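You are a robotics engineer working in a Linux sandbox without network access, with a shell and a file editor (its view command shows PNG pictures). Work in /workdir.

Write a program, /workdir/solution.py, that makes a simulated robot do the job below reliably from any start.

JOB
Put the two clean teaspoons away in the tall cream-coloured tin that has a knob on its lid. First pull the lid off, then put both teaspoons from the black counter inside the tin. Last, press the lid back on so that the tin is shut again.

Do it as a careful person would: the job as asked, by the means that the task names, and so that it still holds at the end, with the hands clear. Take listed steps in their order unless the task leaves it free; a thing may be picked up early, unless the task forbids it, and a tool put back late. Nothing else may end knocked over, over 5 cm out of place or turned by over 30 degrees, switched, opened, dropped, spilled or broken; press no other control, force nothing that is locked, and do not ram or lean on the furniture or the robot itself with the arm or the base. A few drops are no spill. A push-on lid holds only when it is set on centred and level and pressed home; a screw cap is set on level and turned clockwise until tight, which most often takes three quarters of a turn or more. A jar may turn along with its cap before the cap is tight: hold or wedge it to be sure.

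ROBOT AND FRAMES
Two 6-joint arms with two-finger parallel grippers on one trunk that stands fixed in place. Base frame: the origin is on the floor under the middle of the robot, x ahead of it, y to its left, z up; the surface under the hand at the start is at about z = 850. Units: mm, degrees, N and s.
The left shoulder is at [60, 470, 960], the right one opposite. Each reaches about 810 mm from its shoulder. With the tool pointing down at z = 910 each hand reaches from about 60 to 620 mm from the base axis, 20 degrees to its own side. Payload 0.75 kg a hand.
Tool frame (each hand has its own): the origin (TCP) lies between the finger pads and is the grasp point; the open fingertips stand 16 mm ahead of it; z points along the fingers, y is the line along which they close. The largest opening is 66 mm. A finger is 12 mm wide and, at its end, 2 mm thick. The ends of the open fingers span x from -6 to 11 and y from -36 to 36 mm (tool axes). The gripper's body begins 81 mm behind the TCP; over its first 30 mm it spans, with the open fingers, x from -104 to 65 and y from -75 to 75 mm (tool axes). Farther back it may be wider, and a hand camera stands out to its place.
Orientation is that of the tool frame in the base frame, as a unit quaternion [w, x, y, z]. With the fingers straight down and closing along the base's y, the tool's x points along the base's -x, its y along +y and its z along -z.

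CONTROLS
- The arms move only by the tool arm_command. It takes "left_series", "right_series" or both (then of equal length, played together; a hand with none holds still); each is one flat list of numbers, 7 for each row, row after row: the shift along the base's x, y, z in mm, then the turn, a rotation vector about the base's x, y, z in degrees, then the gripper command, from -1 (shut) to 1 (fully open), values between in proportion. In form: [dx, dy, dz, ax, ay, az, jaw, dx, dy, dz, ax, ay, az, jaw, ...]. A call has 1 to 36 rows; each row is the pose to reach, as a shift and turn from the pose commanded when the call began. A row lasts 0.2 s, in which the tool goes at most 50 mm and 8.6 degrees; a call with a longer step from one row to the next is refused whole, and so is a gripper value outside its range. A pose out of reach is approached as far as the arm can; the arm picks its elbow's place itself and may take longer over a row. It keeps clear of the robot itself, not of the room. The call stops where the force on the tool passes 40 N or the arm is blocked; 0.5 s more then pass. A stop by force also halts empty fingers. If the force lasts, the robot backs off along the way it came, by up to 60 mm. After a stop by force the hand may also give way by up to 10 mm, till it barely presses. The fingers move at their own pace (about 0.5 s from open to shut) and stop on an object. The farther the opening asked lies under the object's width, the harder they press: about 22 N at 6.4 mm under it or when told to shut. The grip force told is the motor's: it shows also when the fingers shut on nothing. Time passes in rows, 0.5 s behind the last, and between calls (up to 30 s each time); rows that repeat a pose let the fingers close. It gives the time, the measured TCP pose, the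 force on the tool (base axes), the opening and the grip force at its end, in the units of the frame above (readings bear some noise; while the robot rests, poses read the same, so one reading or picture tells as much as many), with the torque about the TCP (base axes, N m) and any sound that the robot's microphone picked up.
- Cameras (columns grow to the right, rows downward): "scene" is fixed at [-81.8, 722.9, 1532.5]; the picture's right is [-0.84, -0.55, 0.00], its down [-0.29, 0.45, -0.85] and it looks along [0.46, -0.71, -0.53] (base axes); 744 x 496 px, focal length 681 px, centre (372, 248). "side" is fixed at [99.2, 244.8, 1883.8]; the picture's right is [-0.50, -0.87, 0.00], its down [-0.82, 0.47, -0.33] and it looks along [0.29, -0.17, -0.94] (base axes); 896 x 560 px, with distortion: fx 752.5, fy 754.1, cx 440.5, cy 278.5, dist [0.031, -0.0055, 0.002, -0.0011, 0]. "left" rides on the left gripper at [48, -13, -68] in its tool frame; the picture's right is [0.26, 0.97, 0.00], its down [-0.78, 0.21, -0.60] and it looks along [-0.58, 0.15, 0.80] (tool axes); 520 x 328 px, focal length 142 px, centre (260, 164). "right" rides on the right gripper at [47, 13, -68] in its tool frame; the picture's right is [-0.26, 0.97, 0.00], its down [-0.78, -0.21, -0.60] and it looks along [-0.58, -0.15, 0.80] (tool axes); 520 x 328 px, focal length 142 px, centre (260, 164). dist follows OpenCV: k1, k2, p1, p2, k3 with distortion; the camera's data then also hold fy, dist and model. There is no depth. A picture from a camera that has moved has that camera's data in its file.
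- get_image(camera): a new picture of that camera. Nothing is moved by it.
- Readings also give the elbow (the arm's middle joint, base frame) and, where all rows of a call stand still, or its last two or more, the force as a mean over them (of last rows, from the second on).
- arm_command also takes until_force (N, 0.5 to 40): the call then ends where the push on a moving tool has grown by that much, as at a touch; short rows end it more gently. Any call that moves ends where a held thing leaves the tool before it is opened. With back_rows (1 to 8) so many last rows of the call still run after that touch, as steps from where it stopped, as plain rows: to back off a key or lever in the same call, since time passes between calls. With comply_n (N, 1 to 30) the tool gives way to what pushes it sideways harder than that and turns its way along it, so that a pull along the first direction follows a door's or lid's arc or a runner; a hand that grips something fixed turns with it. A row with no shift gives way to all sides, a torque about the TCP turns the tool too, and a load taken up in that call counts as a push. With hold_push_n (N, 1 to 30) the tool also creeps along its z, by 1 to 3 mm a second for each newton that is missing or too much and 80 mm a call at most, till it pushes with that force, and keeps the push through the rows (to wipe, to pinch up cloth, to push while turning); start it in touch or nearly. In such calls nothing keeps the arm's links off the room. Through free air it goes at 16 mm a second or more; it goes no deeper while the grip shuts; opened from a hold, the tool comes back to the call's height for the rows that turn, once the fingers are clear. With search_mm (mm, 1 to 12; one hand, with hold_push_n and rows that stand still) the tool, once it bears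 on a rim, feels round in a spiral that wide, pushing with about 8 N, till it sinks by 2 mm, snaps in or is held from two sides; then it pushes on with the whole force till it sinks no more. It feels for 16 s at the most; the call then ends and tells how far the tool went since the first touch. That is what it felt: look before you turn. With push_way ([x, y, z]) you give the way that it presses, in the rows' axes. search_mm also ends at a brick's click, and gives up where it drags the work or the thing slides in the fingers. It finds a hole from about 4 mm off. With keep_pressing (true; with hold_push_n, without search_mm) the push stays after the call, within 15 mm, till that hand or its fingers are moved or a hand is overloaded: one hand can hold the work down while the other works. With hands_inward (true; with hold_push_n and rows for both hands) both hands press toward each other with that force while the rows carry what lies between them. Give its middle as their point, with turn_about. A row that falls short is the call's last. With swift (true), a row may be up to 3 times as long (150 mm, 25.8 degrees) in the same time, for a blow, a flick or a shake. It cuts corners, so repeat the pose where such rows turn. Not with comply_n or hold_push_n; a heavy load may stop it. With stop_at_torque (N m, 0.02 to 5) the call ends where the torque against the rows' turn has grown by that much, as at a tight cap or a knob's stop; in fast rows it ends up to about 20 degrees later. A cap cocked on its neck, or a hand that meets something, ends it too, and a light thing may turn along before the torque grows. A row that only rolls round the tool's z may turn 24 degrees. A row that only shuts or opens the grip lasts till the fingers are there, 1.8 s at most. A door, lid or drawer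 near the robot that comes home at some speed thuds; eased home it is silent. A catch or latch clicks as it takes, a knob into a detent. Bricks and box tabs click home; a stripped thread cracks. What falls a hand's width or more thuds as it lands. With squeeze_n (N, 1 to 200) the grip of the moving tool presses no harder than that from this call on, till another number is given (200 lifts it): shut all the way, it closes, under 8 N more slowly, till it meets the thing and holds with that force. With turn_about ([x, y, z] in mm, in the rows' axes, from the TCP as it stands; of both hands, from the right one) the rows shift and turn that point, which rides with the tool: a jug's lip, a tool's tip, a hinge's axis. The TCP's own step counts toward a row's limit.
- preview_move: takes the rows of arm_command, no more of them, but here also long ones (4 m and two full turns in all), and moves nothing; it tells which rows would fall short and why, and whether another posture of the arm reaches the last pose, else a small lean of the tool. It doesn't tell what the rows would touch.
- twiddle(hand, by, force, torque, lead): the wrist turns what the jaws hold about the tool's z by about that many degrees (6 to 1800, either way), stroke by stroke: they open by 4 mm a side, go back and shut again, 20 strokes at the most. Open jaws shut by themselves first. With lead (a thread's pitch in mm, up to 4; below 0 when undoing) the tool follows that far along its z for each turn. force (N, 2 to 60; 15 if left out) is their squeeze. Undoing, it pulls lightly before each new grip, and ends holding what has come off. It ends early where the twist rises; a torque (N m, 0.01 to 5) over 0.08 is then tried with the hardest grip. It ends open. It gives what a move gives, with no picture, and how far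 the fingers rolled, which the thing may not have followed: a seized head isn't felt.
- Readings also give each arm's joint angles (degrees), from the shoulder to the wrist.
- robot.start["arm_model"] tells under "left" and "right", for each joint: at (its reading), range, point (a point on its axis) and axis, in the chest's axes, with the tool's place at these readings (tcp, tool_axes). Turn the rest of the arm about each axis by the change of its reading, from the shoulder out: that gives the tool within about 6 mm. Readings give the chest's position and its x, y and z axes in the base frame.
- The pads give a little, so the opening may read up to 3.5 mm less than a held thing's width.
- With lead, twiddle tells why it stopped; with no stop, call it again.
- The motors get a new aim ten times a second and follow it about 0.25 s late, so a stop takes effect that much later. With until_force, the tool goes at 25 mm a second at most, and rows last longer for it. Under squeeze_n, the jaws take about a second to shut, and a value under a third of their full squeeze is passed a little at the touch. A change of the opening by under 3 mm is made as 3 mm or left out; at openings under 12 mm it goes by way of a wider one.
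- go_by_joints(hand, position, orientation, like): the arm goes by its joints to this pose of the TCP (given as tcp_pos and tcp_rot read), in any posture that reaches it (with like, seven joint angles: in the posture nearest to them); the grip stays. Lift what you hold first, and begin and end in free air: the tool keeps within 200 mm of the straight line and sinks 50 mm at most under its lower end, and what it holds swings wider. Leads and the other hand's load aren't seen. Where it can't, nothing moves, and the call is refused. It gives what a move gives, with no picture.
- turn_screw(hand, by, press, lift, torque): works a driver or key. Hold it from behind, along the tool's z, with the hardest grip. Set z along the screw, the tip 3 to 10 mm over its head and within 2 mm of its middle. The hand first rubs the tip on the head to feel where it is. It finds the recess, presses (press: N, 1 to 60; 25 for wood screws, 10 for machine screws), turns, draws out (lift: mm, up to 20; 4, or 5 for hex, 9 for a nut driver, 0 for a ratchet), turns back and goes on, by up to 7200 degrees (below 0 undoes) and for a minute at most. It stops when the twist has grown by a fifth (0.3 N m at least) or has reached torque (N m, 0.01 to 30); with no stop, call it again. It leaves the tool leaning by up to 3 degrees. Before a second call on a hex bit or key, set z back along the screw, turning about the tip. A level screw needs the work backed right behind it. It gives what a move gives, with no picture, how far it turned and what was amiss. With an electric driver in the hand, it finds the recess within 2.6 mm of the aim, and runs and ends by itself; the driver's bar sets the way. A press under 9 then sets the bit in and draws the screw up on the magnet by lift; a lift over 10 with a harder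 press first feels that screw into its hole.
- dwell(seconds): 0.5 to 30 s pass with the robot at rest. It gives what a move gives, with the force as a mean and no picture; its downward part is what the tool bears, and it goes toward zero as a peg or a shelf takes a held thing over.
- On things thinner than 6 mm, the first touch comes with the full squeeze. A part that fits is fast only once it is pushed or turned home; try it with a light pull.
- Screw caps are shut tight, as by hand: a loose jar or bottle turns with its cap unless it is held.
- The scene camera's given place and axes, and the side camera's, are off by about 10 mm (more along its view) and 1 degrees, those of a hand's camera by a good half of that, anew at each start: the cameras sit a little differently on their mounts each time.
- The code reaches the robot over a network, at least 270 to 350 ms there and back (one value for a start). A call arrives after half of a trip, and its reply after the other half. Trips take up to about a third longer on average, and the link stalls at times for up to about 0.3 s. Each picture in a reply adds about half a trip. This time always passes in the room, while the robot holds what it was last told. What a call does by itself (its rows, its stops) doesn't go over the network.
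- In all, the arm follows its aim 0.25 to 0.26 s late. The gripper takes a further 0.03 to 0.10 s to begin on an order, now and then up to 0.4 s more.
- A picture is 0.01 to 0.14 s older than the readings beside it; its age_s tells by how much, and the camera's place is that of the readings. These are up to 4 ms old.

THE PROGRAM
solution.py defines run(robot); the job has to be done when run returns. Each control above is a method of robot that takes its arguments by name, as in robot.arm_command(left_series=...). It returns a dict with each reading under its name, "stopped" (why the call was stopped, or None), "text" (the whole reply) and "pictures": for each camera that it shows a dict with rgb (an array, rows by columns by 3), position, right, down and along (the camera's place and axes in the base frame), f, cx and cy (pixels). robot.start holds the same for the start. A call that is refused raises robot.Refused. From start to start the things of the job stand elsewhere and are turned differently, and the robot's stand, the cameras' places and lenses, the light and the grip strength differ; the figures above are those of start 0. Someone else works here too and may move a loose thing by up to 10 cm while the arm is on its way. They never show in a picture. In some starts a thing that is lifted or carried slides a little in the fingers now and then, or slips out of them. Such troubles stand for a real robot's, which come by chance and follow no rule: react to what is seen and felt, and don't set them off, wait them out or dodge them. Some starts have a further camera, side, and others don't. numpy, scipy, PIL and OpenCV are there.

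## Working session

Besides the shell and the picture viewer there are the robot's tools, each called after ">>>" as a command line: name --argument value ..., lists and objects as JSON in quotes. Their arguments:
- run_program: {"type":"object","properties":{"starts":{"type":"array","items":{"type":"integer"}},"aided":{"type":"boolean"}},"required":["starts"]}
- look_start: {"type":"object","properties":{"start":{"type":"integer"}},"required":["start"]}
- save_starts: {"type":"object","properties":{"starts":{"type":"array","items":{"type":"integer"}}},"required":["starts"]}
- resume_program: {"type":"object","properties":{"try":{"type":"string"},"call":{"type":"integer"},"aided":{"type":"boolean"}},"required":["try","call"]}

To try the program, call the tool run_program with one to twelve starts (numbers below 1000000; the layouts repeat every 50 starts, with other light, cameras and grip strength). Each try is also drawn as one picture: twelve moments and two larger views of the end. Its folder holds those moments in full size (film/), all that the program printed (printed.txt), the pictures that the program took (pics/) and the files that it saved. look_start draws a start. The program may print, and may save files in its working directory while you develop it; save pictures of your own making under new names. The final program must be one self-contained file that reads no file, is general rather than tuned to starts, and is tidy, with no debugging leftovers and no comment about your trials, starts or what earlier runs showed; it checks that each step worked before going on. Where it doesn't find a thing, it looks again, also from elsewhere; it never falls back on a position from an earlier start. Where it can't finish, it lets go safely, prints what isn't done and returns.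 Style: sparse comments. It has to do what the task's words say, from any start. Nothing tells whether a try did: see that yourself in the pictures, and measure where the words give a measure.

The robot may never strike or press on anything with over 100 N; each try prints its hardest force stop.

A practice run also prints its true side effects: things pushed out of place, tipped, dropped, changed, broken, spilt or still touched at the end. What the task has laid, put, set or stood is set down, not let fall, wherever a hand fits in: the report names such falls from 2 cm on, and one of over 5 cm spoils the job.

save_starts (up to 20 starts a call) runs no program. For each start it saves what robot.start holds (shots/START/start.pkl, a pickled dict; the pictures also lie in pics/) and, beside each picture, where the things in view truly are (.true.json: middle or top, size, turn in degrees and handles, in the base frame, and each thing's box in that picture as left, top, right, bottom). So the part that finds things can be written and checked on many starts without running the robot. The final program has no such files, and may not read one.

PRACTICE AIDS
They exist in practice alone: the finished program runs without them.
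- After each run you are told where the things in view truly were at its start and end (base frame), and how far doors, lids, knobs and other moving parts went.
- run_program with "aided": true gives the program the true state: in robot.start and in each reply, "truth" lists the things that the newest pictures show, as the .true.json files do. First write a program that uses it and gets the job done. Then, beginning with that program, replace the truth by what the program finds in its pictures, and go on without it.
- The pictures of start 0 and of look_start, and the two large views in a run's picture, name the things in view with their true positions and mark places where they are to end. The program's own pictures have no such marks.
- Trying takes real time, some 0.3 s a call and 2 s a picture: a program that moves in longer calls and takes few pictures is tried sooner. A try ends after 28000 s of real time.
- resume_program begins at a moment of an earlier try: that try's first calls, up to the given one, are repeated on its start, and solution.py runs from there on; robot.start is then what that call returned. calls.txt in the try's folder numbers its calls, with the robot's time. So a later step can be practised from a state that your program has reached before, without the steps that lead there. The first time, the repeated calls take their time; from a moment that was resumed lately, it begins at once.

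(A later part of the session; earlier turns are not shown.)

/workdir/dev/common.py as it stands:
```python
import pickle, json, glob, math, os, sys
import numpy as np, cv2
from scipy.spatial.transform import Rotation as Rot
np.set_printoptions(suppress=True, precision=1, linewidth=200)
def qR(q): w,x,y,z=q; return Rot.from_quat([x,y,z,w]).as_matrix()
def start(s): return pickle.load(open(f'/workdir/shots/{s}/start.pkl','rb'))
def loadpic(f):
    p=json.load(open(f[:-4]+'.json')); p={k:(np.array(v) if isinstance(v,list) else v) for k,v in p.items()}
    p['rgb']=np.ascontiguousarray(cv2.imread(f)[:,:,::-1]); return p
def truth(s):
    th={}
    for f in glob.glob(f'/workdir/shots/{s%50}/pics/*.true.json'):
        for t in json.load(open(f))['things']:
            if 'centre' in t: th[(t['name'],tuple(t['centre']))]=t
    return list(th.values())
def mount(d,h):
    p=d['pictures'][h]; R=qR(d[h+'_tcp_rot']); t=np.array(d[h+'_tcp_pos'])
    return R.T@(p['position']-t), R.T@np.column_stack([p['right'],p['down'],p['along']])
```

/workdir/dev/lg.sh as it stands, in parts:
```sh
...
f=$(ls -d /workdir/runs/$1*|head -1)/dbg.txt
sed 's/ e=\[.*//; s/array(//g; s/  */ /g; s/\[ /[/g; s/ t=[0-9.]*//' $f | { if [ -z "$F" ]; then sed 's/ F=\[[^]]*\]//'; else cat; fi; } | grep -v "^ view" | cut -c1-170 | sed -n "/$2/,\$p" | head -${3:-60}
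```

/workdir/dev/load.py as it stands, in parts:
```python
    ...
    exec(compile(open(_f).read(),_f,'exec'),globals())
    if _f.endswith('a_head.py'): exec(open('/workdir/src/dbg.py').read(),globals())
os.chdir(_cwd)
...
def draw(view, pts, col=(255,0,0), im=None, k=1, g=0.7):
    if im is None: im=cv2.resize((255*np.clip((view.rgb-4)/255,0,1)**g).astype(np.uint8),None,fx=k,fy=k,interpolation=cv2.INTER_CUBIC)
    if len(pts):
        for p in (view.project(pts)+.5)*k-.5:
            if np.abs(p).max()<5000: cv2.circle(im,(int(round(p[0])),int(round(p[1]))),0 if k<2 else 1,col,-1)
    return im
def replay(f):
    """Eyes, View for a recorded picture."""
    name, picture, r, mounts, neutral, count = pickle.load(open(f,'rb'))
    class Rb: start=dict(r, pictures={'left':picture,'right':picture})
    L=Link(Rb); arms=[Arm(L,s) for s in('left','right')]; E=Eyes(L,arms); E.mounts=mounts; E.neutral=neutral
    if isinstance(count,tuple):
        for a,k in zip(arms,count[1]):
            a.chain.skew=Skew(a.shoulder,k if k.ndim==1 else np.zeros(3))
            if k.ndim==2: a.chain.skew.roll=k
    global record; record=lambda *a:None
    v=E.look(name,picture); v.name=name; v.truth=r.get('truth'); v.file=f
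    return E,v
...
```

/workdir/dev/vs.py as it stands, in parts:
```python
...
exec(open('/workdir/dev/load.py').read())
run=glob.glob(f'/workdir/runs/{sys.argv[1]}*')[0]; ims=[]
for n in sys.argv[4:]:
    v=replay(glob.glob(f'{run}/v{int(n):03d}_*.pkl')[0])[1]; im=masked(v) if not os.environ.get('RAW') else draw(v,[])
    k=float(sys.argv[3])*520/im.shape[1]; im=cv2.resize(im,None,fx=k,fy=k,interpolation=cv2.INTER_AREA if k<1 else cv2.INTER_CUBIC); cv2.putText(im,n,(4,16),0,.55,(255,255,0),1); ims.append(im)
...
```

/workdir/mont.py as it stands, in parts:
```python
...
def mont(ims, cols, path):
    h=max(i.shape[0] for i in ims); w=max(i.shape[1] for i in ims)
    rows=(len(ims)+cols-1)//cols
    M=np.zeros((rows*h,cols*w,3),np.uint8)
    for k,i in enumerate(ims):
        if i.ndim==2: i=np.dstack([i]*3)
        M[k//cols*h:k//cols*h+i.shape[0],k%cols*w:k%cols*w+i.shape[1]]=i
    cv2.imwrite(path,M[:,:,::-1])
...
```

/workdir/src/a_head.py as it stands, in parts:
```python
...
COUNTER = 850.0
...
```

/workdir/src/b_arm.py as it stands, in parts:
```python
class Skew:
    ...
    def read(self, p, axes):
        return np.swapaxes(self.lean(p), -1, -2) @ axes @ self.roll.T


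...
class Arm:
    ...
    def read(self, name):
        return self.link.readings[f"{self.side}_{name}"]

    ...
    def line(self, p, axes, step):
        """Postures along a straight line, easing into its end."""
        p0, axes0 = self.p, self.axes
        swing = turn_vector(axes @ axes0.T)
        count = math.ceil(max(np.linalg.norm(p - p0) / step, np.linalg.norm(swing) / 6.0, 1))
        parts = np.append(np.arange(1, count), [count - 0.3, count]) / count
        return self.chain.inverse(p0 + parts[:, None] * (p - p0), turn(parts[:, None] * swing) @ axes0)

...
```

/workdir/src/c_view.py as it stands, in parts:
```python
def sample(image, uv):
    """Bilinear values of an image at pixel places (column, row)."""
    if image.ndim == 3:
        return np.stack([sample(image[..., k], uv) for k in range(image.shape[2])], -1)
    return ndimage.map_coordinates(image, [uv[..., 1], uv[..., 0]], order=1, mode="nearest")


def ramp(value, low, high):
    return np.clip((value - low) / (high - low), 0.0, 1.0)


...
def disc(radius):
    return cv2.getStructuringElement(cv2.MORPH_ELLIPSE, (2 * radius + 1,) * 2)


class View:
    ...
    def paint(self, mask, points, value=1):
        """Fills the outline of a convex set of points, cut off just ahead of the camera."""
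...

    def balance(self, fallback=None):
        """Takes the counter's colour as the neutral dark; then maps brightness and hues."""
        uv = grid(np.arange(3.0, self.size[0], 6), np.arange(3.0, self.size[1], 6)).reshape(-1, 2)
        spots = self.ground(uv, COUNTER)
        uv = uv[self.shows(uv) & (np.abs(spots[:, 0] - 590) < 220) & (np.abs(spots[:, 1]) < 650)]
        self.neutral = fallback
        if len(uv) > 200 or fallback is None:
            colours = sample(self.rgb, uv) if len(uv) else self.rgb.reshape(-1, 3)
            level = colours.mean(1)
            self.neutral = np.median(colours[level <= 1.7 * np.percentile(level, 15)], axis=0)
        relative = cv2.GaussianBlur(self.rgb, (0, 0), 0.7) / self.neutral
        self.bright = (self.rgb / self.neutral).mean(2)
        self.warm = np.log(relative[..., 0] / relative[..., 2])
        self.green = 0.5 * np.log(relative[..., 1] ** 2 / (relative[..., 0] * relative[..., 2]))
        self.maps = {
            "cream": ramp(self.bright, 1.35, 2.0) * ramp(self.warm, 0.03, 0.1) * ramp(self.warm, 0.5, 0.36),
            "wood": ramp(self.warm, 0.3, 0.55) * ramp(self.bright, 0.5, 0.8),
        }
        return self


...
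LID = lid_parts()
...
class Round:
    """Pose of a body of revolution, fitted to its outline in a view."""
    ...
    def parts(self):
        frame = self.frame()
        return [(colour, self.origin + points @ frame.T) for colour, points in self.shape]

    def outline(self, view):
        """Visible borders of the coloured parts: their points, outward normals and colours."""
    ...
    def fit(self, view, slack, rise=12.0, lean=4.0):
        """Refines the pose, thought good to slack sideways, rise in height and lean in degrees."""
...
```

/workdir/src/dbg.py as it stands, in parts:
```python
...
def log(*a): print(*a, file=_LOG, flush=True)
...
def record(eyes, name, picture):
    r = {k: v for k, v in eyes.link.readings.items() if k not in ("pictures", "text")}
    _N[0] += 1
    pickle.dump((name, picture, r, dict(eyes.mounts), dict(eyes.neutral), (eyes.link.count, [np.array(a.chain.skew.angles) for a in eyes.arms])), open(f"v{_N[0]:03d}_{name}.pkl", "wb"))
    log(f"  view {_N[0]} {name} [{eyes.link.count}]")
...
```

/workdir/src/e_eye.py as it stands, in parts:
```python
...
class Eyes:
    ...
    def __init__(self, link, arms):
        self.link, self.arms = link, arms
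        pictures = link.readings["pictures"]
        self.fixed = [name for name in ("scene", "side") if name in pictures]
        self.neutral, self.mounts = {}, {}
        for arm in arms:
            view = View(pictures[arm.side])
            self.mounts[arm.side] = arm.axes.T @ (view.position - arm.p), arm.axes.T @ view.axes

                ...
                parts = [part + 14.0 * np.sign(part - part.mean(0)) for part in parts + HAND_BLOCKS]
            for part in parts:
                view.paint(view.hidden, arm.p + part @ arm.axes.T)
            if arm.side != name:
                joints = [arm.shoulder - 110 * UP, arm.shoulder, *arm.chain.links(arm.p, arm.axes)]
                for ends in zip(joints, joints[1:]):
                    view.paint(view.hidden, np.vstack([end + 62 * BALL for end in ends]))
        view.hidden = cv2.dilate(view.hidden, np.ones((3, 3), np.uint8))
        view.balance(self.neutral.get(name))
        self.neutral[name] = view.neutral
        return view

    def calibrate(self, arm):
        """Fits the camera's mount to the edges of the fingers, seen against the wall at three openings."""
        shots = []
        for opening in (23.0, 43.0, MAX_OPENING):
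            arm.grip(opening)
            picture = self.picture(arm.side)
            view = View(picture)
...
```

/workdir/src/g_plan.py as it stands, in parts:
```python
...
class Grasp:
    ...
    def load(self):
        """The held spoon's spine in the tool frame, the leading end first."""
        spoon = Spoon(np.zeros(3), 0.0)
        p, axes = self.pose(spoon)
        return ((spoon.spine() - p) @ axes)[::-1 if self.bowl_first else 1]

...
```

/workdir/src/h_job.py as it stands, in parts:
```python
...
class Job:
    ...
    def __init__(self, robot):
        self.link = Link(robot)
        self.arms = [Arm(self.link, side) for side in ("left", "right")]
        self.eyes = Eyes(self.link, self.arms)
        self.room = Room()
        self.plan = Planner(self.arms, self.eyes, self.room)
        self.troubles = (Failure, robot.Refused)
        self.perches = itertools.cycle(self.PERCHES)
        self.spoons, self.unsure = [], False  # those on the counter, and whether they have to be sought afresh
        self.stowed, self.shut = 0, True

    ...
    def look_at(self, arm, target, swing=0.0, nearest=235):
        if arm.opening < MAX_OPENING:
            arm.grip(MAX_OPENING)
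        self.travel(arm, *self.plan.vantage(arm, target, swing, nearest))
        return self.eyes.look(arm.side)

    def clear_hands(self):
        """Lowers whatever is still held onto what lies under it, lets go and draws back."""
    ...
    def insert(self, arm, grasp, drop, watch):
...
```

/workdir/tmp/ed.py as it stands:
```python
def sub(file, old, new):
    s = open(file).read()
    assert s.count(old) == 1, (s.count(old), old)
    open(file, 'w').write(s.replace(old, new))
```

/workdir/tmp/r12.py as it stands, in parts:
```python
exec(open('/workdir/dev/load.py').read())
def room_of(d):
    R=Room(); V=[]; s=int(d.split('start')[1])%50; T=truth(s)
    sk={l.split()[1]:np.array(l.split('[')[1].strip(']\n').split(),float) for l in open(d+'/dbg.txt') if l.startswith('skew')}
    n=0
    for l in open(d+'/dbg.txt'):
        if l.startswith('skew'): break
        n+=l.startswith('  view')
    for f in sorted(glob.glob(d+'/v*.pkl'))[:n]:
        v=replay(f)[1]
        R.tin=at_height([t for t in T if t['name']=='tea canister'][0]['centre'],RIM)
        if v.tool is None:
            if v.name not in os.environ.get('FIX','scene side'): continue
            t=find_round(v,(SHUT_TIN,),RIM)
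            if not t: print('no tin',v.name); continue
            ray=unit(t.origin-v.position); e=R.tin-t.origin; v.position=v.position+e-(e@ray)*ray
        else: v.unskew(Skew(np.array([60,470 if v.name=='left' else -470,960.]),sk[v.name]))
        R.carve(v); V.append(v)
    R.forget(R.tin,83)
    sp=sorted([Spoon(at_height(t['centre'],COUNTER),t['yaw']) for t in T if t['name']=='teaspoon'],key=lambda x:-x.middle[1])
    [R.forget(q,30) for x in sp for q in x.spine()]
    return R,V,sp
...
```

View /workdir/tmp/s.png

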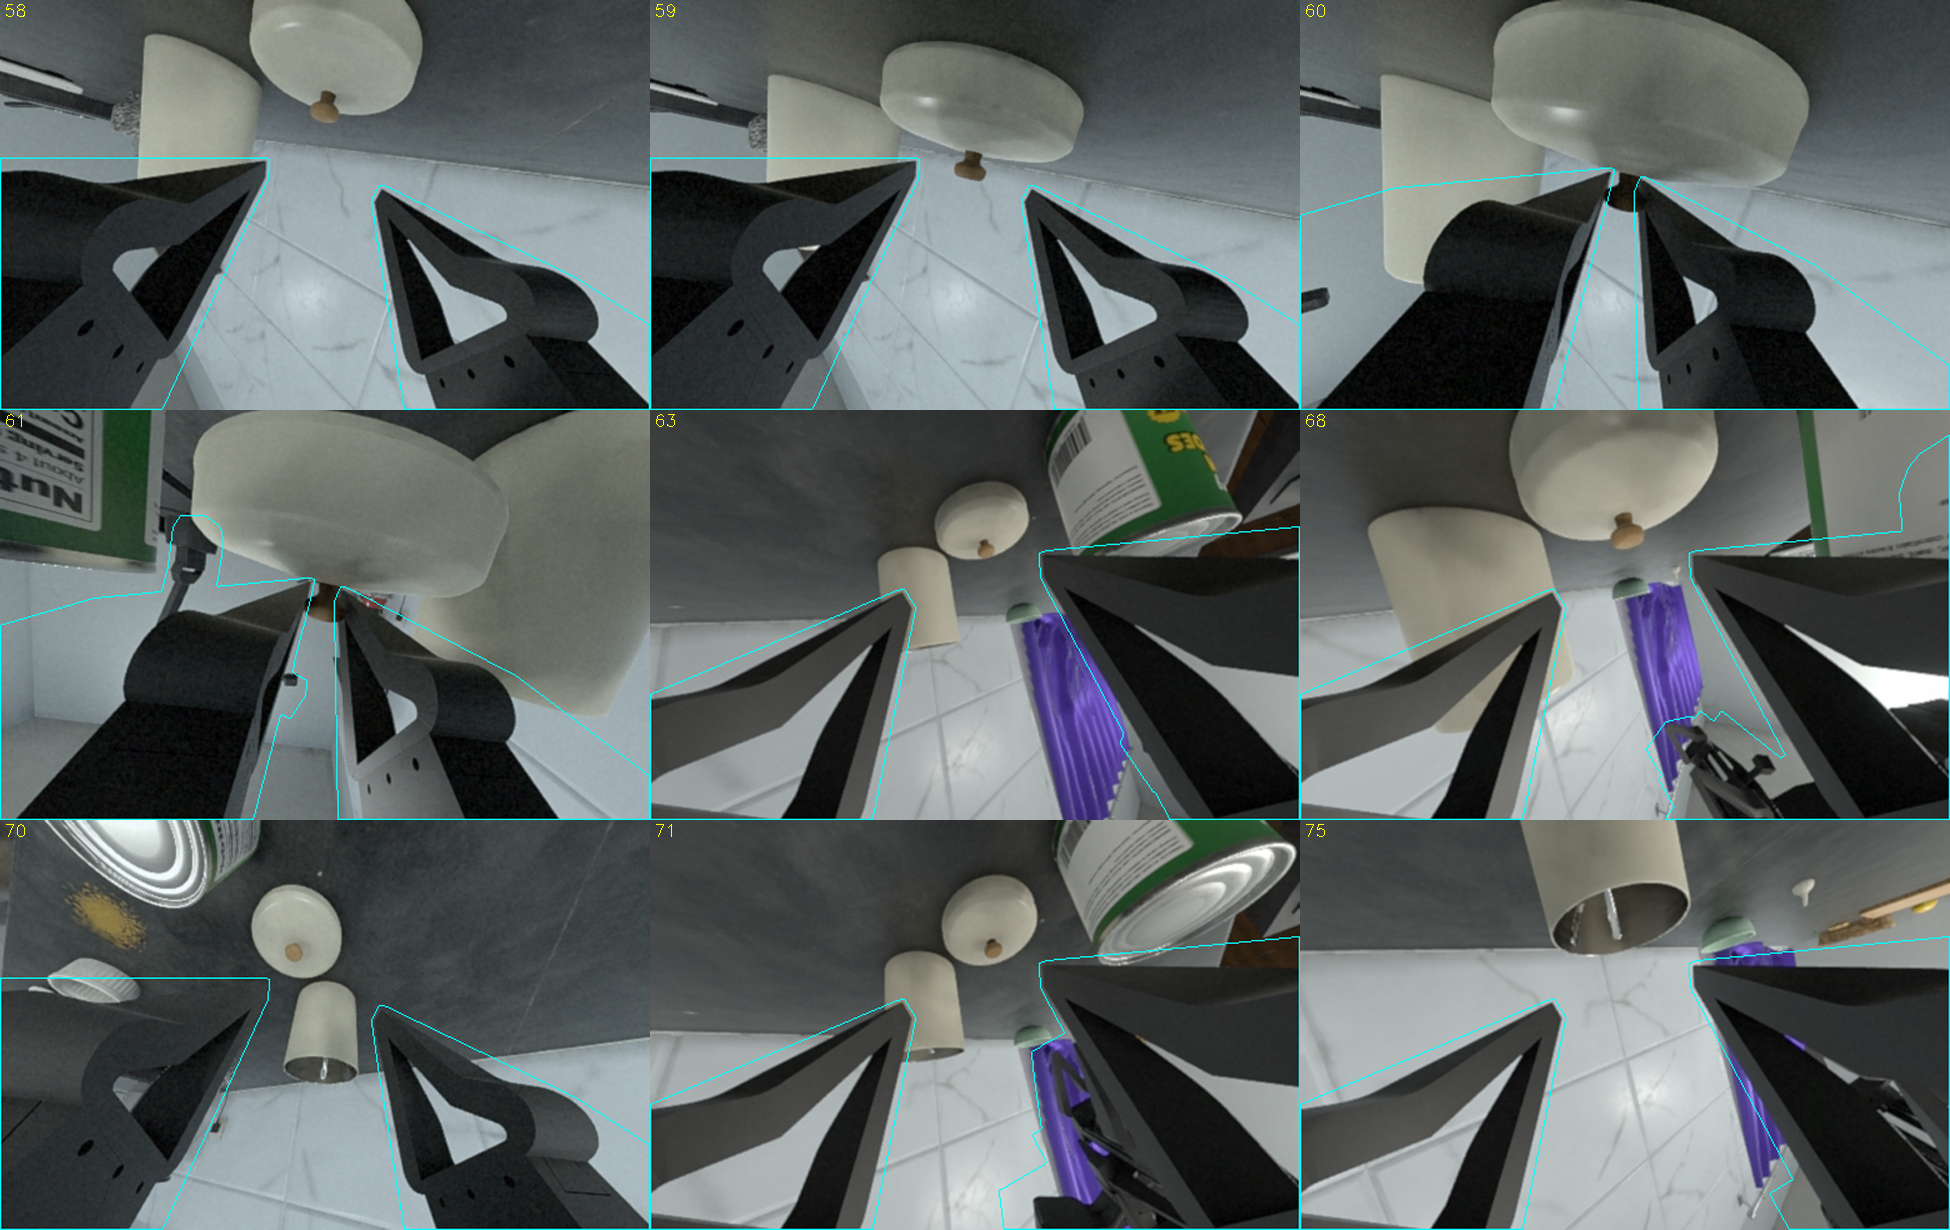

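```bash
cd /workdir; cat > tmp/q7.py <<'E'
exec(open('/workdir/dev/load.py').read())
import re
run=glob.glob(f'/workdir/runs/{sys.argv[1]}*')[0]; ims=[]
L=open(run+'/dbg.txt').read().split('\n')
for n in sys.argv[2:]:
    v=replay(glob.glob(f'{run}/v{int(n):03d}_*.pkl')[0])[1]
    i=[k for k,l in enumerate(L) if l.startswith(f'  view {n} ')][0]
    nums=[np.array(x.split(),float) for x in re.findall(r'\[([^\]]*)\]',L[i+1])[:2]]
    r=Round(LID,nums[0],[*np.radians(nums[1]),1]); pts=r.outline(v)[0]
    a=draw(v,pts); b=np.repeat((255*v.maps['cream'])[...,None],3,2).astype(np.uint8); b=draw(v,pts,im=b)
    c=np.stack([np.clip(128+v.warm*500,0,255),np.clip(v.bright*70,0,255),np.clip(128-v.warm*500,0,255)],-1).astype(np.uint8)
    m=np.zeros_like(v.hidden); v.paint(m,r.parts()[0][1]); m=(cv2.erode(m,disc(3))>0)
    print(n,v.neutral,'lid bright',np.percentile(v.bright[m],[5,50,95]).round(2).tolist(),'warm',np.percentile(v.warm[m],[5,50,95]).round(2).tolist())
    ims+=[x[:200] for x in (a,b,c)]
mont(ims,3,'/workdir/tmp/s.png')
E
python3 tmp/q7.py 042_start287 58 59 60 61 63 68
```

```text
58 [42.8 48.2 48.5] lid bright [2.14, 2.59, 2.83] warm [0.14, 0.19, 0.22]
59 [37.  41.6 41.9] lid bright [1.79, 2.12, 3.24] warm [0.11, 0.19, 0.21]
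60 [50.5 55.3 53.2] lid bright [1.22, 1.53, 2.11] warm [0.06, 0.12, 0.15]
61 [81.2 86.3 76.5] lid bright [0.88, 1.08, 1.48] warm [-0.04, -0.0, 0.03]
63 [35.  37.1 36.7] lid bright [2.05, 3.32, 3.97] warm [0.2, 0.22, 0.42]
68 [33.1 32.9 28.9] lid bright [2.04, 3.46, 4.46] warm [0.0, 0.03, 0.05]
```

View /workdir/tmp/s.png

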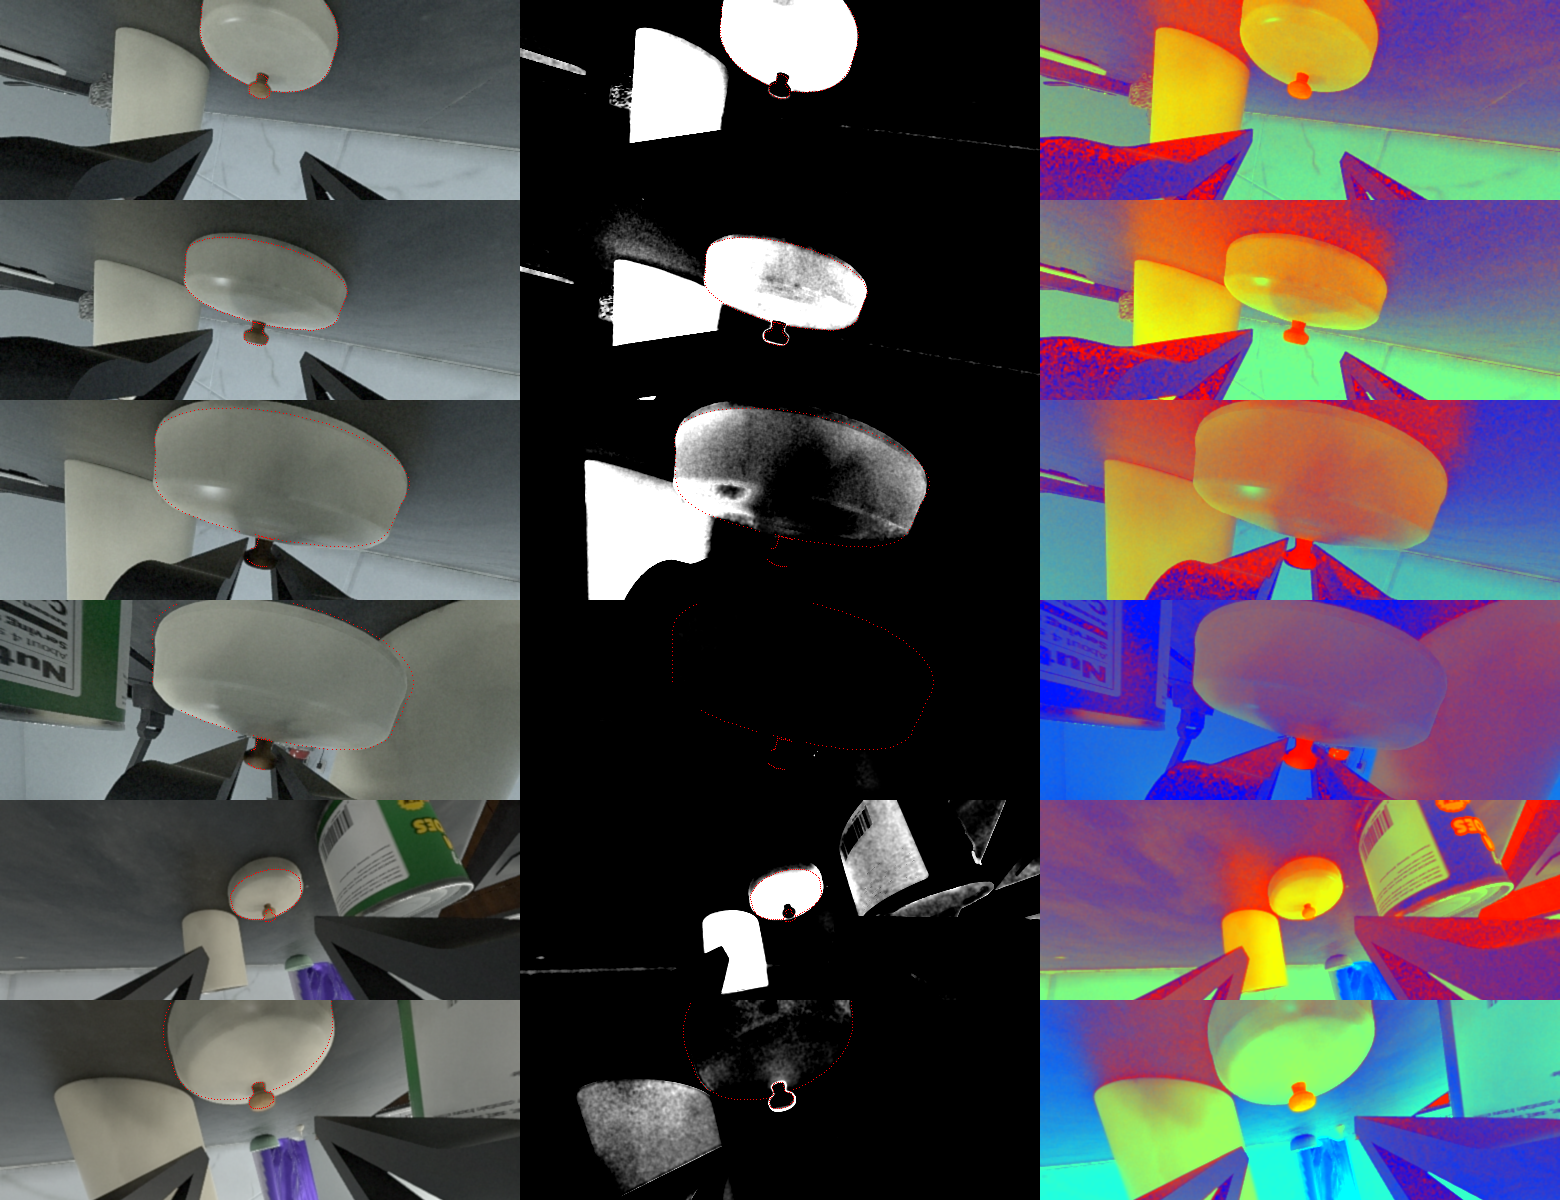

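```bash
cd /workdir; cat > tmp/q8.py <<'E'
exec(open('/workdir/dev/load.py').read())
import re
for run in sys.argv[1:]:
  for d in sorted(glob.glob(f'/workdir/runs/{run}*')):
    rows={'left':[],'right':[]}
    for f in sorted(glob.glob(d+'/v*.pkl')):
        if 'left' not in f and 'right' not in f: continue
        v=replay(f)[1]
        n=v.neutral; hid=(cv2.erode(v.hidden,disc(6))>0); hid[:250]=False
        rows[v.name].append((int(os.path.basename(f)[1:4]),v.position[2]-850,n.mean(),np.log(n[0]/n[2]),np.median(v.rgb[hid].mean(1)),v.rgb.mean(),np.percentile(v.rgb.mean(2),90)))
    for k,r in rows.items():
        r=np.array(r); print(d[14:],k)
        print('  n    ',*[f'{x:4.0f}' for x in r[:,0]])
        print('  z    ',*[f'{x:4.0f}' for x in r[:,1]])
        print('  level',*[f'{x:4.0f}' for x in r[:,2]])
        print('  warm ',*[f'{100*x:4.0f}' for x in r[:,3]])
        print('  mean ',*[f'{x:4.0f}' for x in r[:,5]])
        print('  p90  ',*[f'{x:4.0f}' for x in r[:,6]])
E
python3 tmp/q8.py 042_start277 039_start225 2>&1 | cut -c1-230
```

```text
042_start277 left
  n        1    2    3    9   10   14   15   20   25   28   29   31   32   35   36   39   41   45   46   47   53   54   64   67   68   69   70   71   72   74   77
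  z      303  323  308  263  262  306  306  306  247  183  115  249  249  308  308  309  308  309  314  311  237  260  172  250  195   81   55   39  203  203  249
  level   44   46   39   45   42   42   42   42   48   48   53   47   40   45   45   44   41   46   43   42   43   40   48   39   49   54   51   73   49   53   43
  warm    -3   -1    1   -3   -3   -2   -3   -3   -2   -3   -3   -3   -2   -2   -2   -2   -1   -3   -0   -3   -2   -2   -4   -3   -2   -2   -3    2   -1   -1   -3
  mean    73   62   74   83   79   83   82   82   88   53   51   85   74   87   87   83   80   64   66   58   81   75   76   73   94   90   86   76   80   86   80
  p90    175  164  179  179  182  184  181  183  194   94   91  191  168  195  193  190  180  165  179  147  171  175  184  165  187  182  173  166  169  181  176
042_start277 right
  n        4    5    6   11   12   13   16   17   18   19   21   22   23   24   26   27   30   33   34   37   38   40   42   43   44   48   49   50   55   56   57   58   59   60   61   62   63   65   66   73   75   76
  z      301  323  305  263  263  250  249  213  182  168  206  106  247  175  309  309  309  308  247  192  124  247  247  248  175  310  314  312  263  263  171  104   75   57  115  250  194  307  307  311  311  311
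  level   44   37   39   44   40   43   45   46   47   45   48   53   44   41   42   39   42   36   44   51   53   42   44   43   42   44   38   44   45   44   42   44   56   51   65   41   43   44   45   42   43   40
  warm    -6   -3   -2   -6   -7   -6   -6   -6   -7   -8   -5   -8   -6   -7   -6   -6   -6   -7   -5   -6   -7   -6   -6   -5   -8   -6   -2   -5   -5   -5   -7   -7   -7   -8    0   -6   -5   -7   -7   -7   -7   -7
  mean    76   67   77   84   79   82   85   97   96   82   89   84   83   79   81   76   79   71   85   57   56   82   84   84   79   73   77   78   84   89   79   82  100   76   81   79   77   83   84   81   82   78
  p90    189  164  182  185  174  184  194  194  190  168  185  176  191  174  187  176  184  166  191  100   90  186  192  188  175  171  189  180  187  190  175  175  208  165  172  176  178  191  195  188  190  180
039_start225 left
  n        1    2    3    9   10   14   15   20   25   28   29   31   32   35   36   39   41   45   46   53   54   61   62
  z      299  322  307  217  209  273  273  273  258  196  127  248  248  275  275  274  273  298  298  274  274  273  274
  level   42   43   42   44   41   40   44   42   40   49   49   41   44   44   42   39   43   43   41   40   42   40   42
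  warm    -7   -5   -3   -7   -6   -7   -7   -7   -7   -6   -7   -7   -7   -6   -7   -6   -7   -7   -8   -7   -7   -7   -7
  mean    67   58   70   88   77   78   84   82   80   53   50   81   85   86   82   75   85   80   76   79   83   79   84
  p90    164  151  185  175  164  165  177  173  167   90   88  170  180  179  172  162  177  171  163  162  171  161  169
039_start225 right
  n        4    5    6   11   12   13   16   17   18   19   21   22   23   24   26   27   30   33   34   37   38   40   42   43   44   47   48   49   50   51   52   55   56   57   58   59   60   63
  z      302  328  313  264  262  249  249  224  190  172  206  113  246  173  308  308  308  308  249  202  132  248  248  249  172  249  213  102   82  239  214  244  217  101   70   56  220  250
  level   35   31   30   36   37   37   32   41   38   42   37   39   33   38   32   32   30   34   33   27   30   32   33   36   37   33   35   38   39   34   35   31   39   35   36   47   39   34
  warm    -4   -2   -2   -5   -6   -4   -6   -6   -7   -6   -6   -7   -5   -4   -5   -5   -5   -5   -5   -1    0   -6   -6   -4   -5   -5   -5   -5   -6   -5   -1   -5   -6   -4   -5   -6   -6   -5
  mean    62   58   62   67   73   70   62   77   73   75   70   72   64   75   63   64   61   67   63   46   48   62   65   69   73   64   68   68   70   64   64   61   75   64   64   79   78   65
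  p90    156  141  152  160  167  162  146  163  153  148  139  142  150  161  148  150  143  156  147   94   88  146  153  160  159  151  147  153  153  151  148  146  164  149  151  159  149  151
```

```bash
cd /workdir; du -sh runs | tail -1; ls runs | tail -50 | tr '\n' ' '; cat > tmp/q9.py <<'E'
exec(open('/workdir/dev/load.py').read())
import re
def maps(v,neutral):
    relative = cv2.GaussianBlur(v.rgb, (0, 0), 0.7) / neutral
    v.bright = (v.rgb / neutral).mean(2); v.warm = np.log(relative[..., 0] / relative[..., 2])
    v.maps = {"cream": ramp(v.bright, 1.35, 2.0) * ramp(v.warm, 0.03, 0.1) * ramp(v.warm, 0.5, 0.36),
              "wood": ramp(v.warm, 0.3, 0.55) * ramp(v.bright, 0.5, 0.8)}
rng=np.random.default_rng(0); out=[]
for run in sys.argv[2:]:
  for d in sorted(glob.glob(f'/workdir/runs/{run}*')):
    L=open(d+'/dbg.txt').read().split('\n'); hist={'left':[],'right':[]}
    at={int(l.split()[1]):L[k+1] for k,l in enumerate(L[:-1]) if l.startswith('  view ')}
    for f in sorted(glob.glob(d+'/v*.pkl')):
        n=int(os.path.basename(f)[1:4]); line=at.get(n,'')
        if 'left' not in f and 'right' not in f: continue
        if n>16 and not line.startswith('    = lid'): continue
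        v=replay(f)[1]; own=v.neutral
        if v.position[2]>850+200: hist[v.name].append(own)
        if not line.startswith('    = lid'): continue
        nums=[np.array(x.split(),float) for x in re.findall(r'\[([^\]]*)\]',line)[:2]]
        med=np.median(hist[v.name],axis=0); res=[]
        e=rng.normal(0,3,3)
        for neutral in (own,med,med*np.clip(own.mean()/med.mean(),0.9,1.1),med*0.9):
            maps(v,neutral); r=Round(LID,nums[0]+e,[*np.radians(nums[1]),1]).fit(v,10.,6.,3.).fit(v,3.,3.,3.)
            res.append((r.match,*r.origin,*np.degrees(r.axis[:2])))
        out.append((d[14:],n,v.position[2]-850,own.mean()/med.mean(),np.array(res)))
pickle.dump(out,open(sys.argv[1],'wb'))
E
(python3 tmp/q9.py tmp/q9a.pkl 039 040 042 &  python3 tmp/q9.py tmp/q9b.pkl 037 038 041; wait) 2>&1 | tail; python3 - <<'E'
import pickle,numpy as np
np.set_printoptions(suppress=True,precision=2,linewidth=200)
o=pickle.load(open('/workdir/tmp/q9a.pkl','rb'))+pickle.load(open('/workdir/tmp/q9b.pkl','rb'))
z=np.array([x[2] for x in o]); R=np.array([x[4] for x in o])
for lo,hi in((0,50),(50,75),(75,120),(120,200),(200,400)):
    m=(z>=lo)&(z<hi); print(lo,hi,m.sum(),'mean',R[m,:,0].mean(0),'p5',np.percentile(R[m,:,0],5,axis=0),'min',R[m,:,0].min(0))
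for x in o:
    if x[4][:,0].min()<0.45 or np.abs(x[4][0,1:4]-x[4][1,1:4]).max()>3: print(x[0],x[1],round(x[2]),round(x[3],2),x[4][:,0],(x[4][1,1:]-x[4][0,1:]).round(1))
E
```

```text
6.3G	runs
033_start190 034_start190 035_start190 036_start115 036_start116 036_start121 036_start122 036_start126 036_start130 036_start131 036_start132 036_start134 036_start135 037_start116 037_start135 037_start136 037_start138 037_start139 037_start141 037_start142 037_start145 037_start146 037_start148 037_start149 038_start116 038_start130 038_start136 038_start139 038_start187 038_start190 039_start200 039_start214 039_start219 039_start220 039_start223 039_start224 039_start225 039_start227 039_start228 039_start237 039_start240 039_start244 040_start223 041_start203 041_start218 041_start226 041_start234 042_start270 042_start277 042_start287 0 50 26 mean [0.54 0.7  0.69 0.7 ] p5 [0.28 0.53 0.53 0.53] min [0.11 0.45 0.47 0.45]
50 75 44 mean [0.73 0.79 0.79 0.8 ] p5 [0.4  0.61 0.61 0.64] min [0.3  0.57 0.53 0.6 ]
75 120 89 mean [0.75 0.78 0.78 0.79] p5 [0.38 0.49 0.49 0.49] min [0.   0.4  0.37 0.44]
120 200 186 mean [0.77 0.79 0.78 0.79] p5 [0.48 0.53 0.52 0.55] min [0.   0.44 0.4  0.43]
200 400 123 mean [0.66 0.67 0.67 0.68] p5 [0.48 0.53 0.5  0.54] min [0.   0.47 0.45 0.48]
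039_start220 21 195 1.06 [0.46 0.48 0.45 0.6 ] [-0.   0.  -0.2  0.5 -0.3]
039_start220 68 43 1.31 [0.44 0.73 0.73 0.73] [-0.2  0.1 -0.8  1.7 -0.5]
039_start223 22 97 1.45 [0.31 0.42 0.39 0.44] [ 1.5  0.3 -1.1 -0.8 -0.5]
039_start224 19 150 1.37 [0.33 0.64 0.62 0.66] [-0.7  0.1 -2.5  5.5  1.6]
039_start237 22 104 1.28 [0.36 0.48 0.37 0.47] [ 2.9  0.2 -1.  -1.4  0.8]
039_start237 51 34 1.8 [0.43 0.57 0.57 0.55] [-0.2  0.2 -1.1  1.2 -1. ]
039_start237 72 34 1.95 [0.42 0.56 0.56 0.56] [-0.2  0.2 -1.2  1.2 -1.2]
039_start244 21 188 1.21 [0.44 0.69 0.66 0.7 ] [-0.2 -0.   0.2  1.  -0.4]
040_start223 21 196 2.29 [0.   0.58 0.59 0.61] [-0.9 -1.4 -3.   0.4 -0.6]
040_start223 22 94 1.49 [0.32 0.48 0.48 0.48] [ 5.5  1.2 -0.7  1.2  1.5]
040_start223 68 32 1.7 [0.4  0.52 0.52 0.52] [-0.5  0.1 -1.6  2.8 -1.2]
040_start223 69 201 2.16 [0.23 0.55 0.49 0.53] [-0.3  0.4 -2.5  5.5 -1.4]
040_start223 71 202 2.35 [0.   0.55 0.57 0.6 ] [-2.  -5.1  1.1  2.2 -1.4]
042_start270 117 48 1.69 [0.11 0.45 0.47 0.45] [-2.1  2.2  2.3  2.5  0.3]
042_start277 71 39 1.72 [0.38 0.63 0.62 0.64] [-0.1 -0.  -0.4  0.3  0.4]
042_start277 72 203 1.14 [0.44 0.52 0.5  0.52] [-0.3 -0.  -0.7  2.3 -1.9]
042_start277 74 203 1.21 [0.44 0.54 0.51 0.53] [-0.3 -0.  -0.7  2.1 -1.8]
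042_start287 60 25 1.45 [0.28 0.64 0.64 0.63] [ 0.6 -0.3  1.8 -3.8  1.3]
042_start287 61 95 2.22 [0.03 0.63 0.66 0.56] [-1.2 -2.1  0.4  0.3  1.6]
042_start287 68 73 0.89 [0.38 0.85 0.85 0.85] [ 4.5  8.1 -1.2 -2.1 -1.9]
042_start287 77 50 0.79 [0.28 0.76 0.78 0.78] [-2.5 -4.1  2.6  2.7  2.9]
042_start287 85 73 0.72 [0.37 0.85 0.85 0.85] [ 2.  11.7 -1.6 -1.5 -5.3]
042_start287 86 53 0.71 [0.3  0.75 0.8  0.8 ] [ 1.3  5.2  1.8 -1.9 -6.6]
042_start287 94 78 0.76 [0.4  0.87 0.87 0.87] [-0.4 -1.3  0.1  1.5  6.5]
042_start287 95 47 0.85 [0.28 0.78 0.8  0.8 ] [-1.8 -2.7  2.5  2.   1.4]
037_start135 19 167 1.06 [0.43 0.5  0.46 0.51] [-0.   0.  -0.   0.2 -0.1]
037_start138 22 103 1.31 [0.44 0.53 0.51 0.53] [ 1.1  0.3 -0.3  0.7  0.2]
037_start148 19 159 1.3 [0.43 0.44 0.4  0.43] [-0.3 -0.  -0.8  1.  -1.3]
037_start148 21 194 1.75 [0.   0.46 0.44 0.47] [ 1.1 -0.3  0.7  0.2  0.3]
037_start148 22 96 2.44 [0.   0.4  0.51 0.45] [ 0.4  4.7 -1.9  0.5  0.4]
037_start148 54 47 1.27 [0.44 0.68 0.67 0.65] [-0.1  0.  -0.1  0.3 -0.3]
```

```bash
cd /workdir; cp -r src tmp/src_042; python3 - <<'E'
import sys; sys.path.insert(0,'/workdir/tmp')
from ed import sub
sub('/workdir/src/c_view.py','''    def balance(self, fallback=None):
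        """Takes the counter's colour as the neutral dark; then maps brightness and hues."""
''','''    def balance(self, neutrals, close):
        """Maps brightness and hues against the counter's colour, which a close view takes from the earlier ones."""
''')
sub('/workdir/src/c_view.py','''        self.neutral = fallback
        if len(uv) > 200 or fallback is None:
            colours = sample(self.rgb, uv) if len(uv) else self.rgb.reshape(-1, 3)
            level = colours.mean(1)
            self.neutral = np.median(colours[level <= 1.7 * np.percentile(level, 15)], axis=0)
        relative = cv2.GaussianBlur(self.rgb, (0, 0), 0.7) / self.neutral
        self.bright = (self.rgb / self.neutral).mean(2)
''','''        if neutrals and (close or len(uv) < 200):
            neutral = np.median(neutrals, axis=0)
        else:
            colours = sample(self.rgb, uv) if len(uv) else self.rgb.reshape(-1, 3)
            level = colours.mean(1)
            neutral = np.median(colours[level <= 1.7 * np.percentile(level, 15)], axis=0)
            neutrals.append(neutral)
        self.neutral = neutral  #D
        relative = cv2.GaussianBlur(self.rgb, (0, 0), 0.7) / neutral
        self.bright = (self.rgb / neutral).mean(2)
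''')
sub('/workdir/src/c_view.py','''        }
        return self
''','''        }
''')
sub('/workdir/src/e_eye.py','''        self.neutral, self.mounts = {}, {}
''','''        self.neutrals, self.mounts = {name: [] for name in pictures}, {}
''')
sub('/workdir/src/e_eye.py','''        view.balance(self.neutral.get(name))
        self.neutral[name] = view.neutral
''','''        laden = any(len(arm.load) for arm in self.arms if arm.side == name)
        view.balance(self.neutrals[name], close=laden or view.position[2] < COUNTER + 205)
''')
sub('/workdir/src/dbg.py','dict(eyes.neutral)','dict(eyes.neutrals)')
sub('/workdir/dev/load.py','E.neutral=neutral',"E.neutrals={k:list(np.reshape(neutral.get(k,[]),(-1,3))) for k in ('left','right','scene','side')}")
sub('/workdir/src/h_job.py','self.troubles = (Failure, robot.Refused)','self.troubles = (Failure, robot.Refused)')
E
grep -n "balance(\|\.neutral" src/*.py; ./build.sh; python3 tmp/q7.py 042_start287 58 | head -2; grep -h -B1 -A3 "TROUBLE" runs/042_start270/dbg.txt runs/040_start223/dbg.txt runs/039_start225/dbg.txt runs/039_start228/dbg.txt | sed 's/ e=\[.*//; s/array(//g; s/  */ /g; s/\[ /[/g; s/ t=[0-9.]*//; s/ F=\[[^]]*\]//' | grep -B1 TROUBLE | cut -c1-150
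```

```text
src/c_view.py:88:    def balance(self, neutrals, close):
src/c_view.py:100:        self.neutral = neutral  #D
src/dbg.py:9:    pickle.dump((name, picture, r, dict(eyes.mounts), dict(eyes.neutrals), (eyes.link.count, [np.array(a.chain.skew.angles) for a in eyes.arms])), open(f"v{_N[0]:03d}_{name}.pkl", "wb"))
src/e_eye.py:40:        self.neutrals, self.mounts = {name: [] for name in pictures}, {}
src/e_eye.py:72:        view.balance(self.neutrals[name], close=laden or view.position[2] < COUNTER + 205)
58 [33.3 38.1 38.8] lid bright [2.71, 3.28, 3.59] warm [0.17, 0.21, 0.25]
 = spoon [436.3 249.2 849.2] 278 0.4 ('err', [99.3, 8.2]), 20)
TROUBLE stow_spoon a teaspoon is not where it was
--
[231] l sync p=[655.9 160.7 954.4] err=[-1.1 0.6 -21. ] tilt=39.0 w=0.0
TROUBLE _close_tin something slipped out of the left hand
--
 = spoon [412.3 -136.4 847.8] 272 0.51 ('err', [52.3, -33.4]), 14)
TROUBLE stow_spoon a teaspoon is not where it was
--
[167] r grip p=[544.7 16.1 917.7] err=None tilt=53.8 w=0.0
TROUBLE close_tin the fingers missed the knob
--
[130] r move p=[418.3 -256.8 926.6] err=[-0.8 1.3 -0.3] tilt=0.0 w=31.6
TROUBLE stow_spoon the fingers missed a teaspoon
--
 = spoon [454.7 -249. 845.8] 289 0.48 ('err', [-42.3, -58. ]), 4)
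TROUBLE stow_spoon a teaspoon is not where it was
```

```bash
cd /workdir; f(){ sed 's/ e=\[.*//; s/array(//g; s/  */ /g; s/\[ /[/g; s/ t=[0-9.]*//; s/ F=\[[^]]*\]//' | cut -c1-150; }; grep -B38 -A6 "missed the knob" runs/039_start225/dbg.txt | f; echo ======; grep -B22 "missed a teaspoon" runs/039_start228/dbg.txt | f
```

```text
[141] r grip p=[592.3 -138. 1085.6] err=None tilt=39.2 w=66.0
[142] r travel p=[502.3 -209.6 1067.3] err=[0. -0.2 -0.5] tilt=36.2 w=66.0
 view 40 right [143]
 = tea [569.6 -148.7 984.4] [0.7 0.7] 0.98 145 ('err', [0.6, -2.7, -0.1]), 0)
 view 41 left [144]
 view 42 right [145]
spoons []
[146] l travel p=[389.3 469.7 1150.1] err=[-0.8 -0.5 0.1] tilt=20.1 w=66.0
[147] r travel p=[502.3 -208.6 1068.6] err=[-0.3 -0.3 0.8] tilt=36.0 w=66.0
 view 43 right [148]
 = tea [569.1 -149. 984.2] [0.6 0.7] 0.99 145 ('err', [0.1, -3. , -0.3]), 0)
[149] r travel p=[451.3 -94.8 1002.4] err=[-0. 0.4 0.8] tilt=43.7 w=66.0
 view 44 right [150]
 = lid [537. 14.9 849.6] [-0.1 0.2] 0.87 119 ('err', [4. , -5.1, -0.4]), 0)
carry right [537. 14.9 850. ] 51 0 140.5
[151] l travel p=[444.2 22.5 1131.1] err=[-1.6 -0.6 0.6] tilt=44.0 w=66.0
 view 45 left [152]
 = tea [568. -141. 980.8] [0.8 -0.6] 0.99 81 ('err', [-1. , 5. , -3.7]), 0)
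 view 46 left [153]
[154] r travel p=[501.7 -207.6 1068.1] err=[-0.5 1. 0.3] tilt=36.1 w=66.0
 view 47 right [155]
 = tea [569.5 -149.2 984.5] [0.7 0.7] 0.99 145 ('err', [0.5, -3.2, -0. ]), 0)
[156] r travel p=[509.3 -188.4 1053.5] err=[0.6 -1. -1.1] tilt=50.5 w=66.0
 view 48 right [157]
 = tea [570.3 -150.5 983.9] [-0.1 0.3] 1.0 105 ('err', [1.3, -4.5, -0.6]), 0)
 make way
[158] l travel p=[389.8 470.9 1151.1] err=[-0.3 0.7 1.1] tilt=19.7 w=66.0
[159] r travel p=[498.1 -22.9 942.7] err=[-0.9 0.6 -1.5] tilt=50.9 w=66.0
 view 49 right [160]
 = lid [537.5 14.9 848.5] [0. 0.5] 0.92 185 ('err', [4.5, -5.1, -1.5]), 0)
[161] r move p=[523.3 0.3 925.3] err=[1.9 1.4 15.3] tilt=52.7 w=66.0
 view 50 right [162]
 = lid [537.4 15.4 848.2] [-0.3 0.5] 0.85 136 ('err', [4.4, -4.6, -1.8]), 0)
[163] r move p=[546. 16.9 920.6] err=[8.5 0.9 29.8] tilt=54.4 w=66.0
[164] r move p=[545.5 16.1 919.2] err=[8. 0.1 28.4] tilt=53.9 w=66.0
[165] r move p=[545.5 15.2 918.1] err=[8. -0.8 27.3] tilt=53.7 w=66.0
[166] r move p=[545.2 15.3 917.7] err=[7.7 -0.7 26.9] tilt=53.8 w=66.0
[167] r grip p=[544.7 16.1 917.7] err=None tilt=53.8 w=0.0
TROUBLE close_tin the fingers missed the knob
[168] l grip p=[386.8 472.1 1150. ] err=None tilt=19.5 w=66.0
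[169] r grip p=[544.5 16. 917.3] err=None tilt=53.8 w=44.1
 tight route -7.864801463578086 [91.0, -4.0, 8.0, 74.0, 99.0, 20.0, 12.0, 70.0, 99.0]
[170] r travel p=[385.8 -471.5 1145.4] err=[-4.3 -1.7 -4.6] tilt=18.7 w=44.1
[171] r grip p=[385.5 -472.3 1145.1] err=None tilt=19.0 w=66.0
[172] r travel p=[500.2 -202.6 1056.6] err=[-2.4 6.1 -11.2] tilt=34.8 w=66.0
======
 view 34 right [114]
 = tea [458.4 -71.9 987. ] [0.6 0.8] 1.0 146 ('err', [-1.6, -1.9, 2.5]), 0)
stow right Grasp(station=87, bowl_first=True, lean=0) 65.40307284309262
[115] l travel p=[378.4 62. 1136.9] err=[-1.3 1.5 -0.1] tilt=35.8 w=65.7
 view 35 left [116]
 = tea [457.2 -69.9 987.4] [0.4 -1.2] 0.97 111 ('err', [-2.8, 0.1, 2.9]), 0)
 view 36 left [117]
[118] r travel p=[402.6 -271. 967.2] err=[0.8 0.3 0.7] tilt=0.3 w=65.9
 view 37 right [119]
 = spoon [428.6 -239.1 851.4] 270 1.0 ('err', [-1.4, 0.9]), 0)
[120] r move p=[430. -252.3 899. ] err=[1.3 0.3 1.1] tilt=0.2 w=32.1
 view 38 right [121]
 = spoon [429.6 -238.2 850.7] 271 1.0 ('err', [-0.4, 1.8]), 1)
[122] r move p=[431.3 -251. 881.4] err=[1.5 0.7 0.5] tilt=0.2 w=32.1
[123] r move p=[430.3 -251.1 870.5] err=[0.5 0.6 -0.4] tilt=0.2 w=32.1
[124] r move p=[429.7 -251.5 866.6] err=[-0.1 0.2 -0.9] tilt=0.1 w=32.1
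[125] r move p=[430. -251.6 866.5] err=[0.2 0.1 2.9] tilt=0.2 w=32.3
[126] r move p=[430.6 -251.5 866.6] err=[0.8 0.2 6. ] tilt=0.3 w=32.9
[127] r relax p=[430.1 -251.5 866.9] err=None tilt=0.2 w=32.1
[128] r grip p=[429.9 -251.1 867.1] err=None tilt=0.4 w=2.7
[129] r grip p=[431.1 -251.8 867.4] err=None tilt=0.5 w=31.6
[130] r move p=[418.3 -256.8 926.6] err=[-0.8 1.3 -0.3] tilt=0.0 w=31.6
TROUBLE stow_spoon the fingers missed a teaspoon
```

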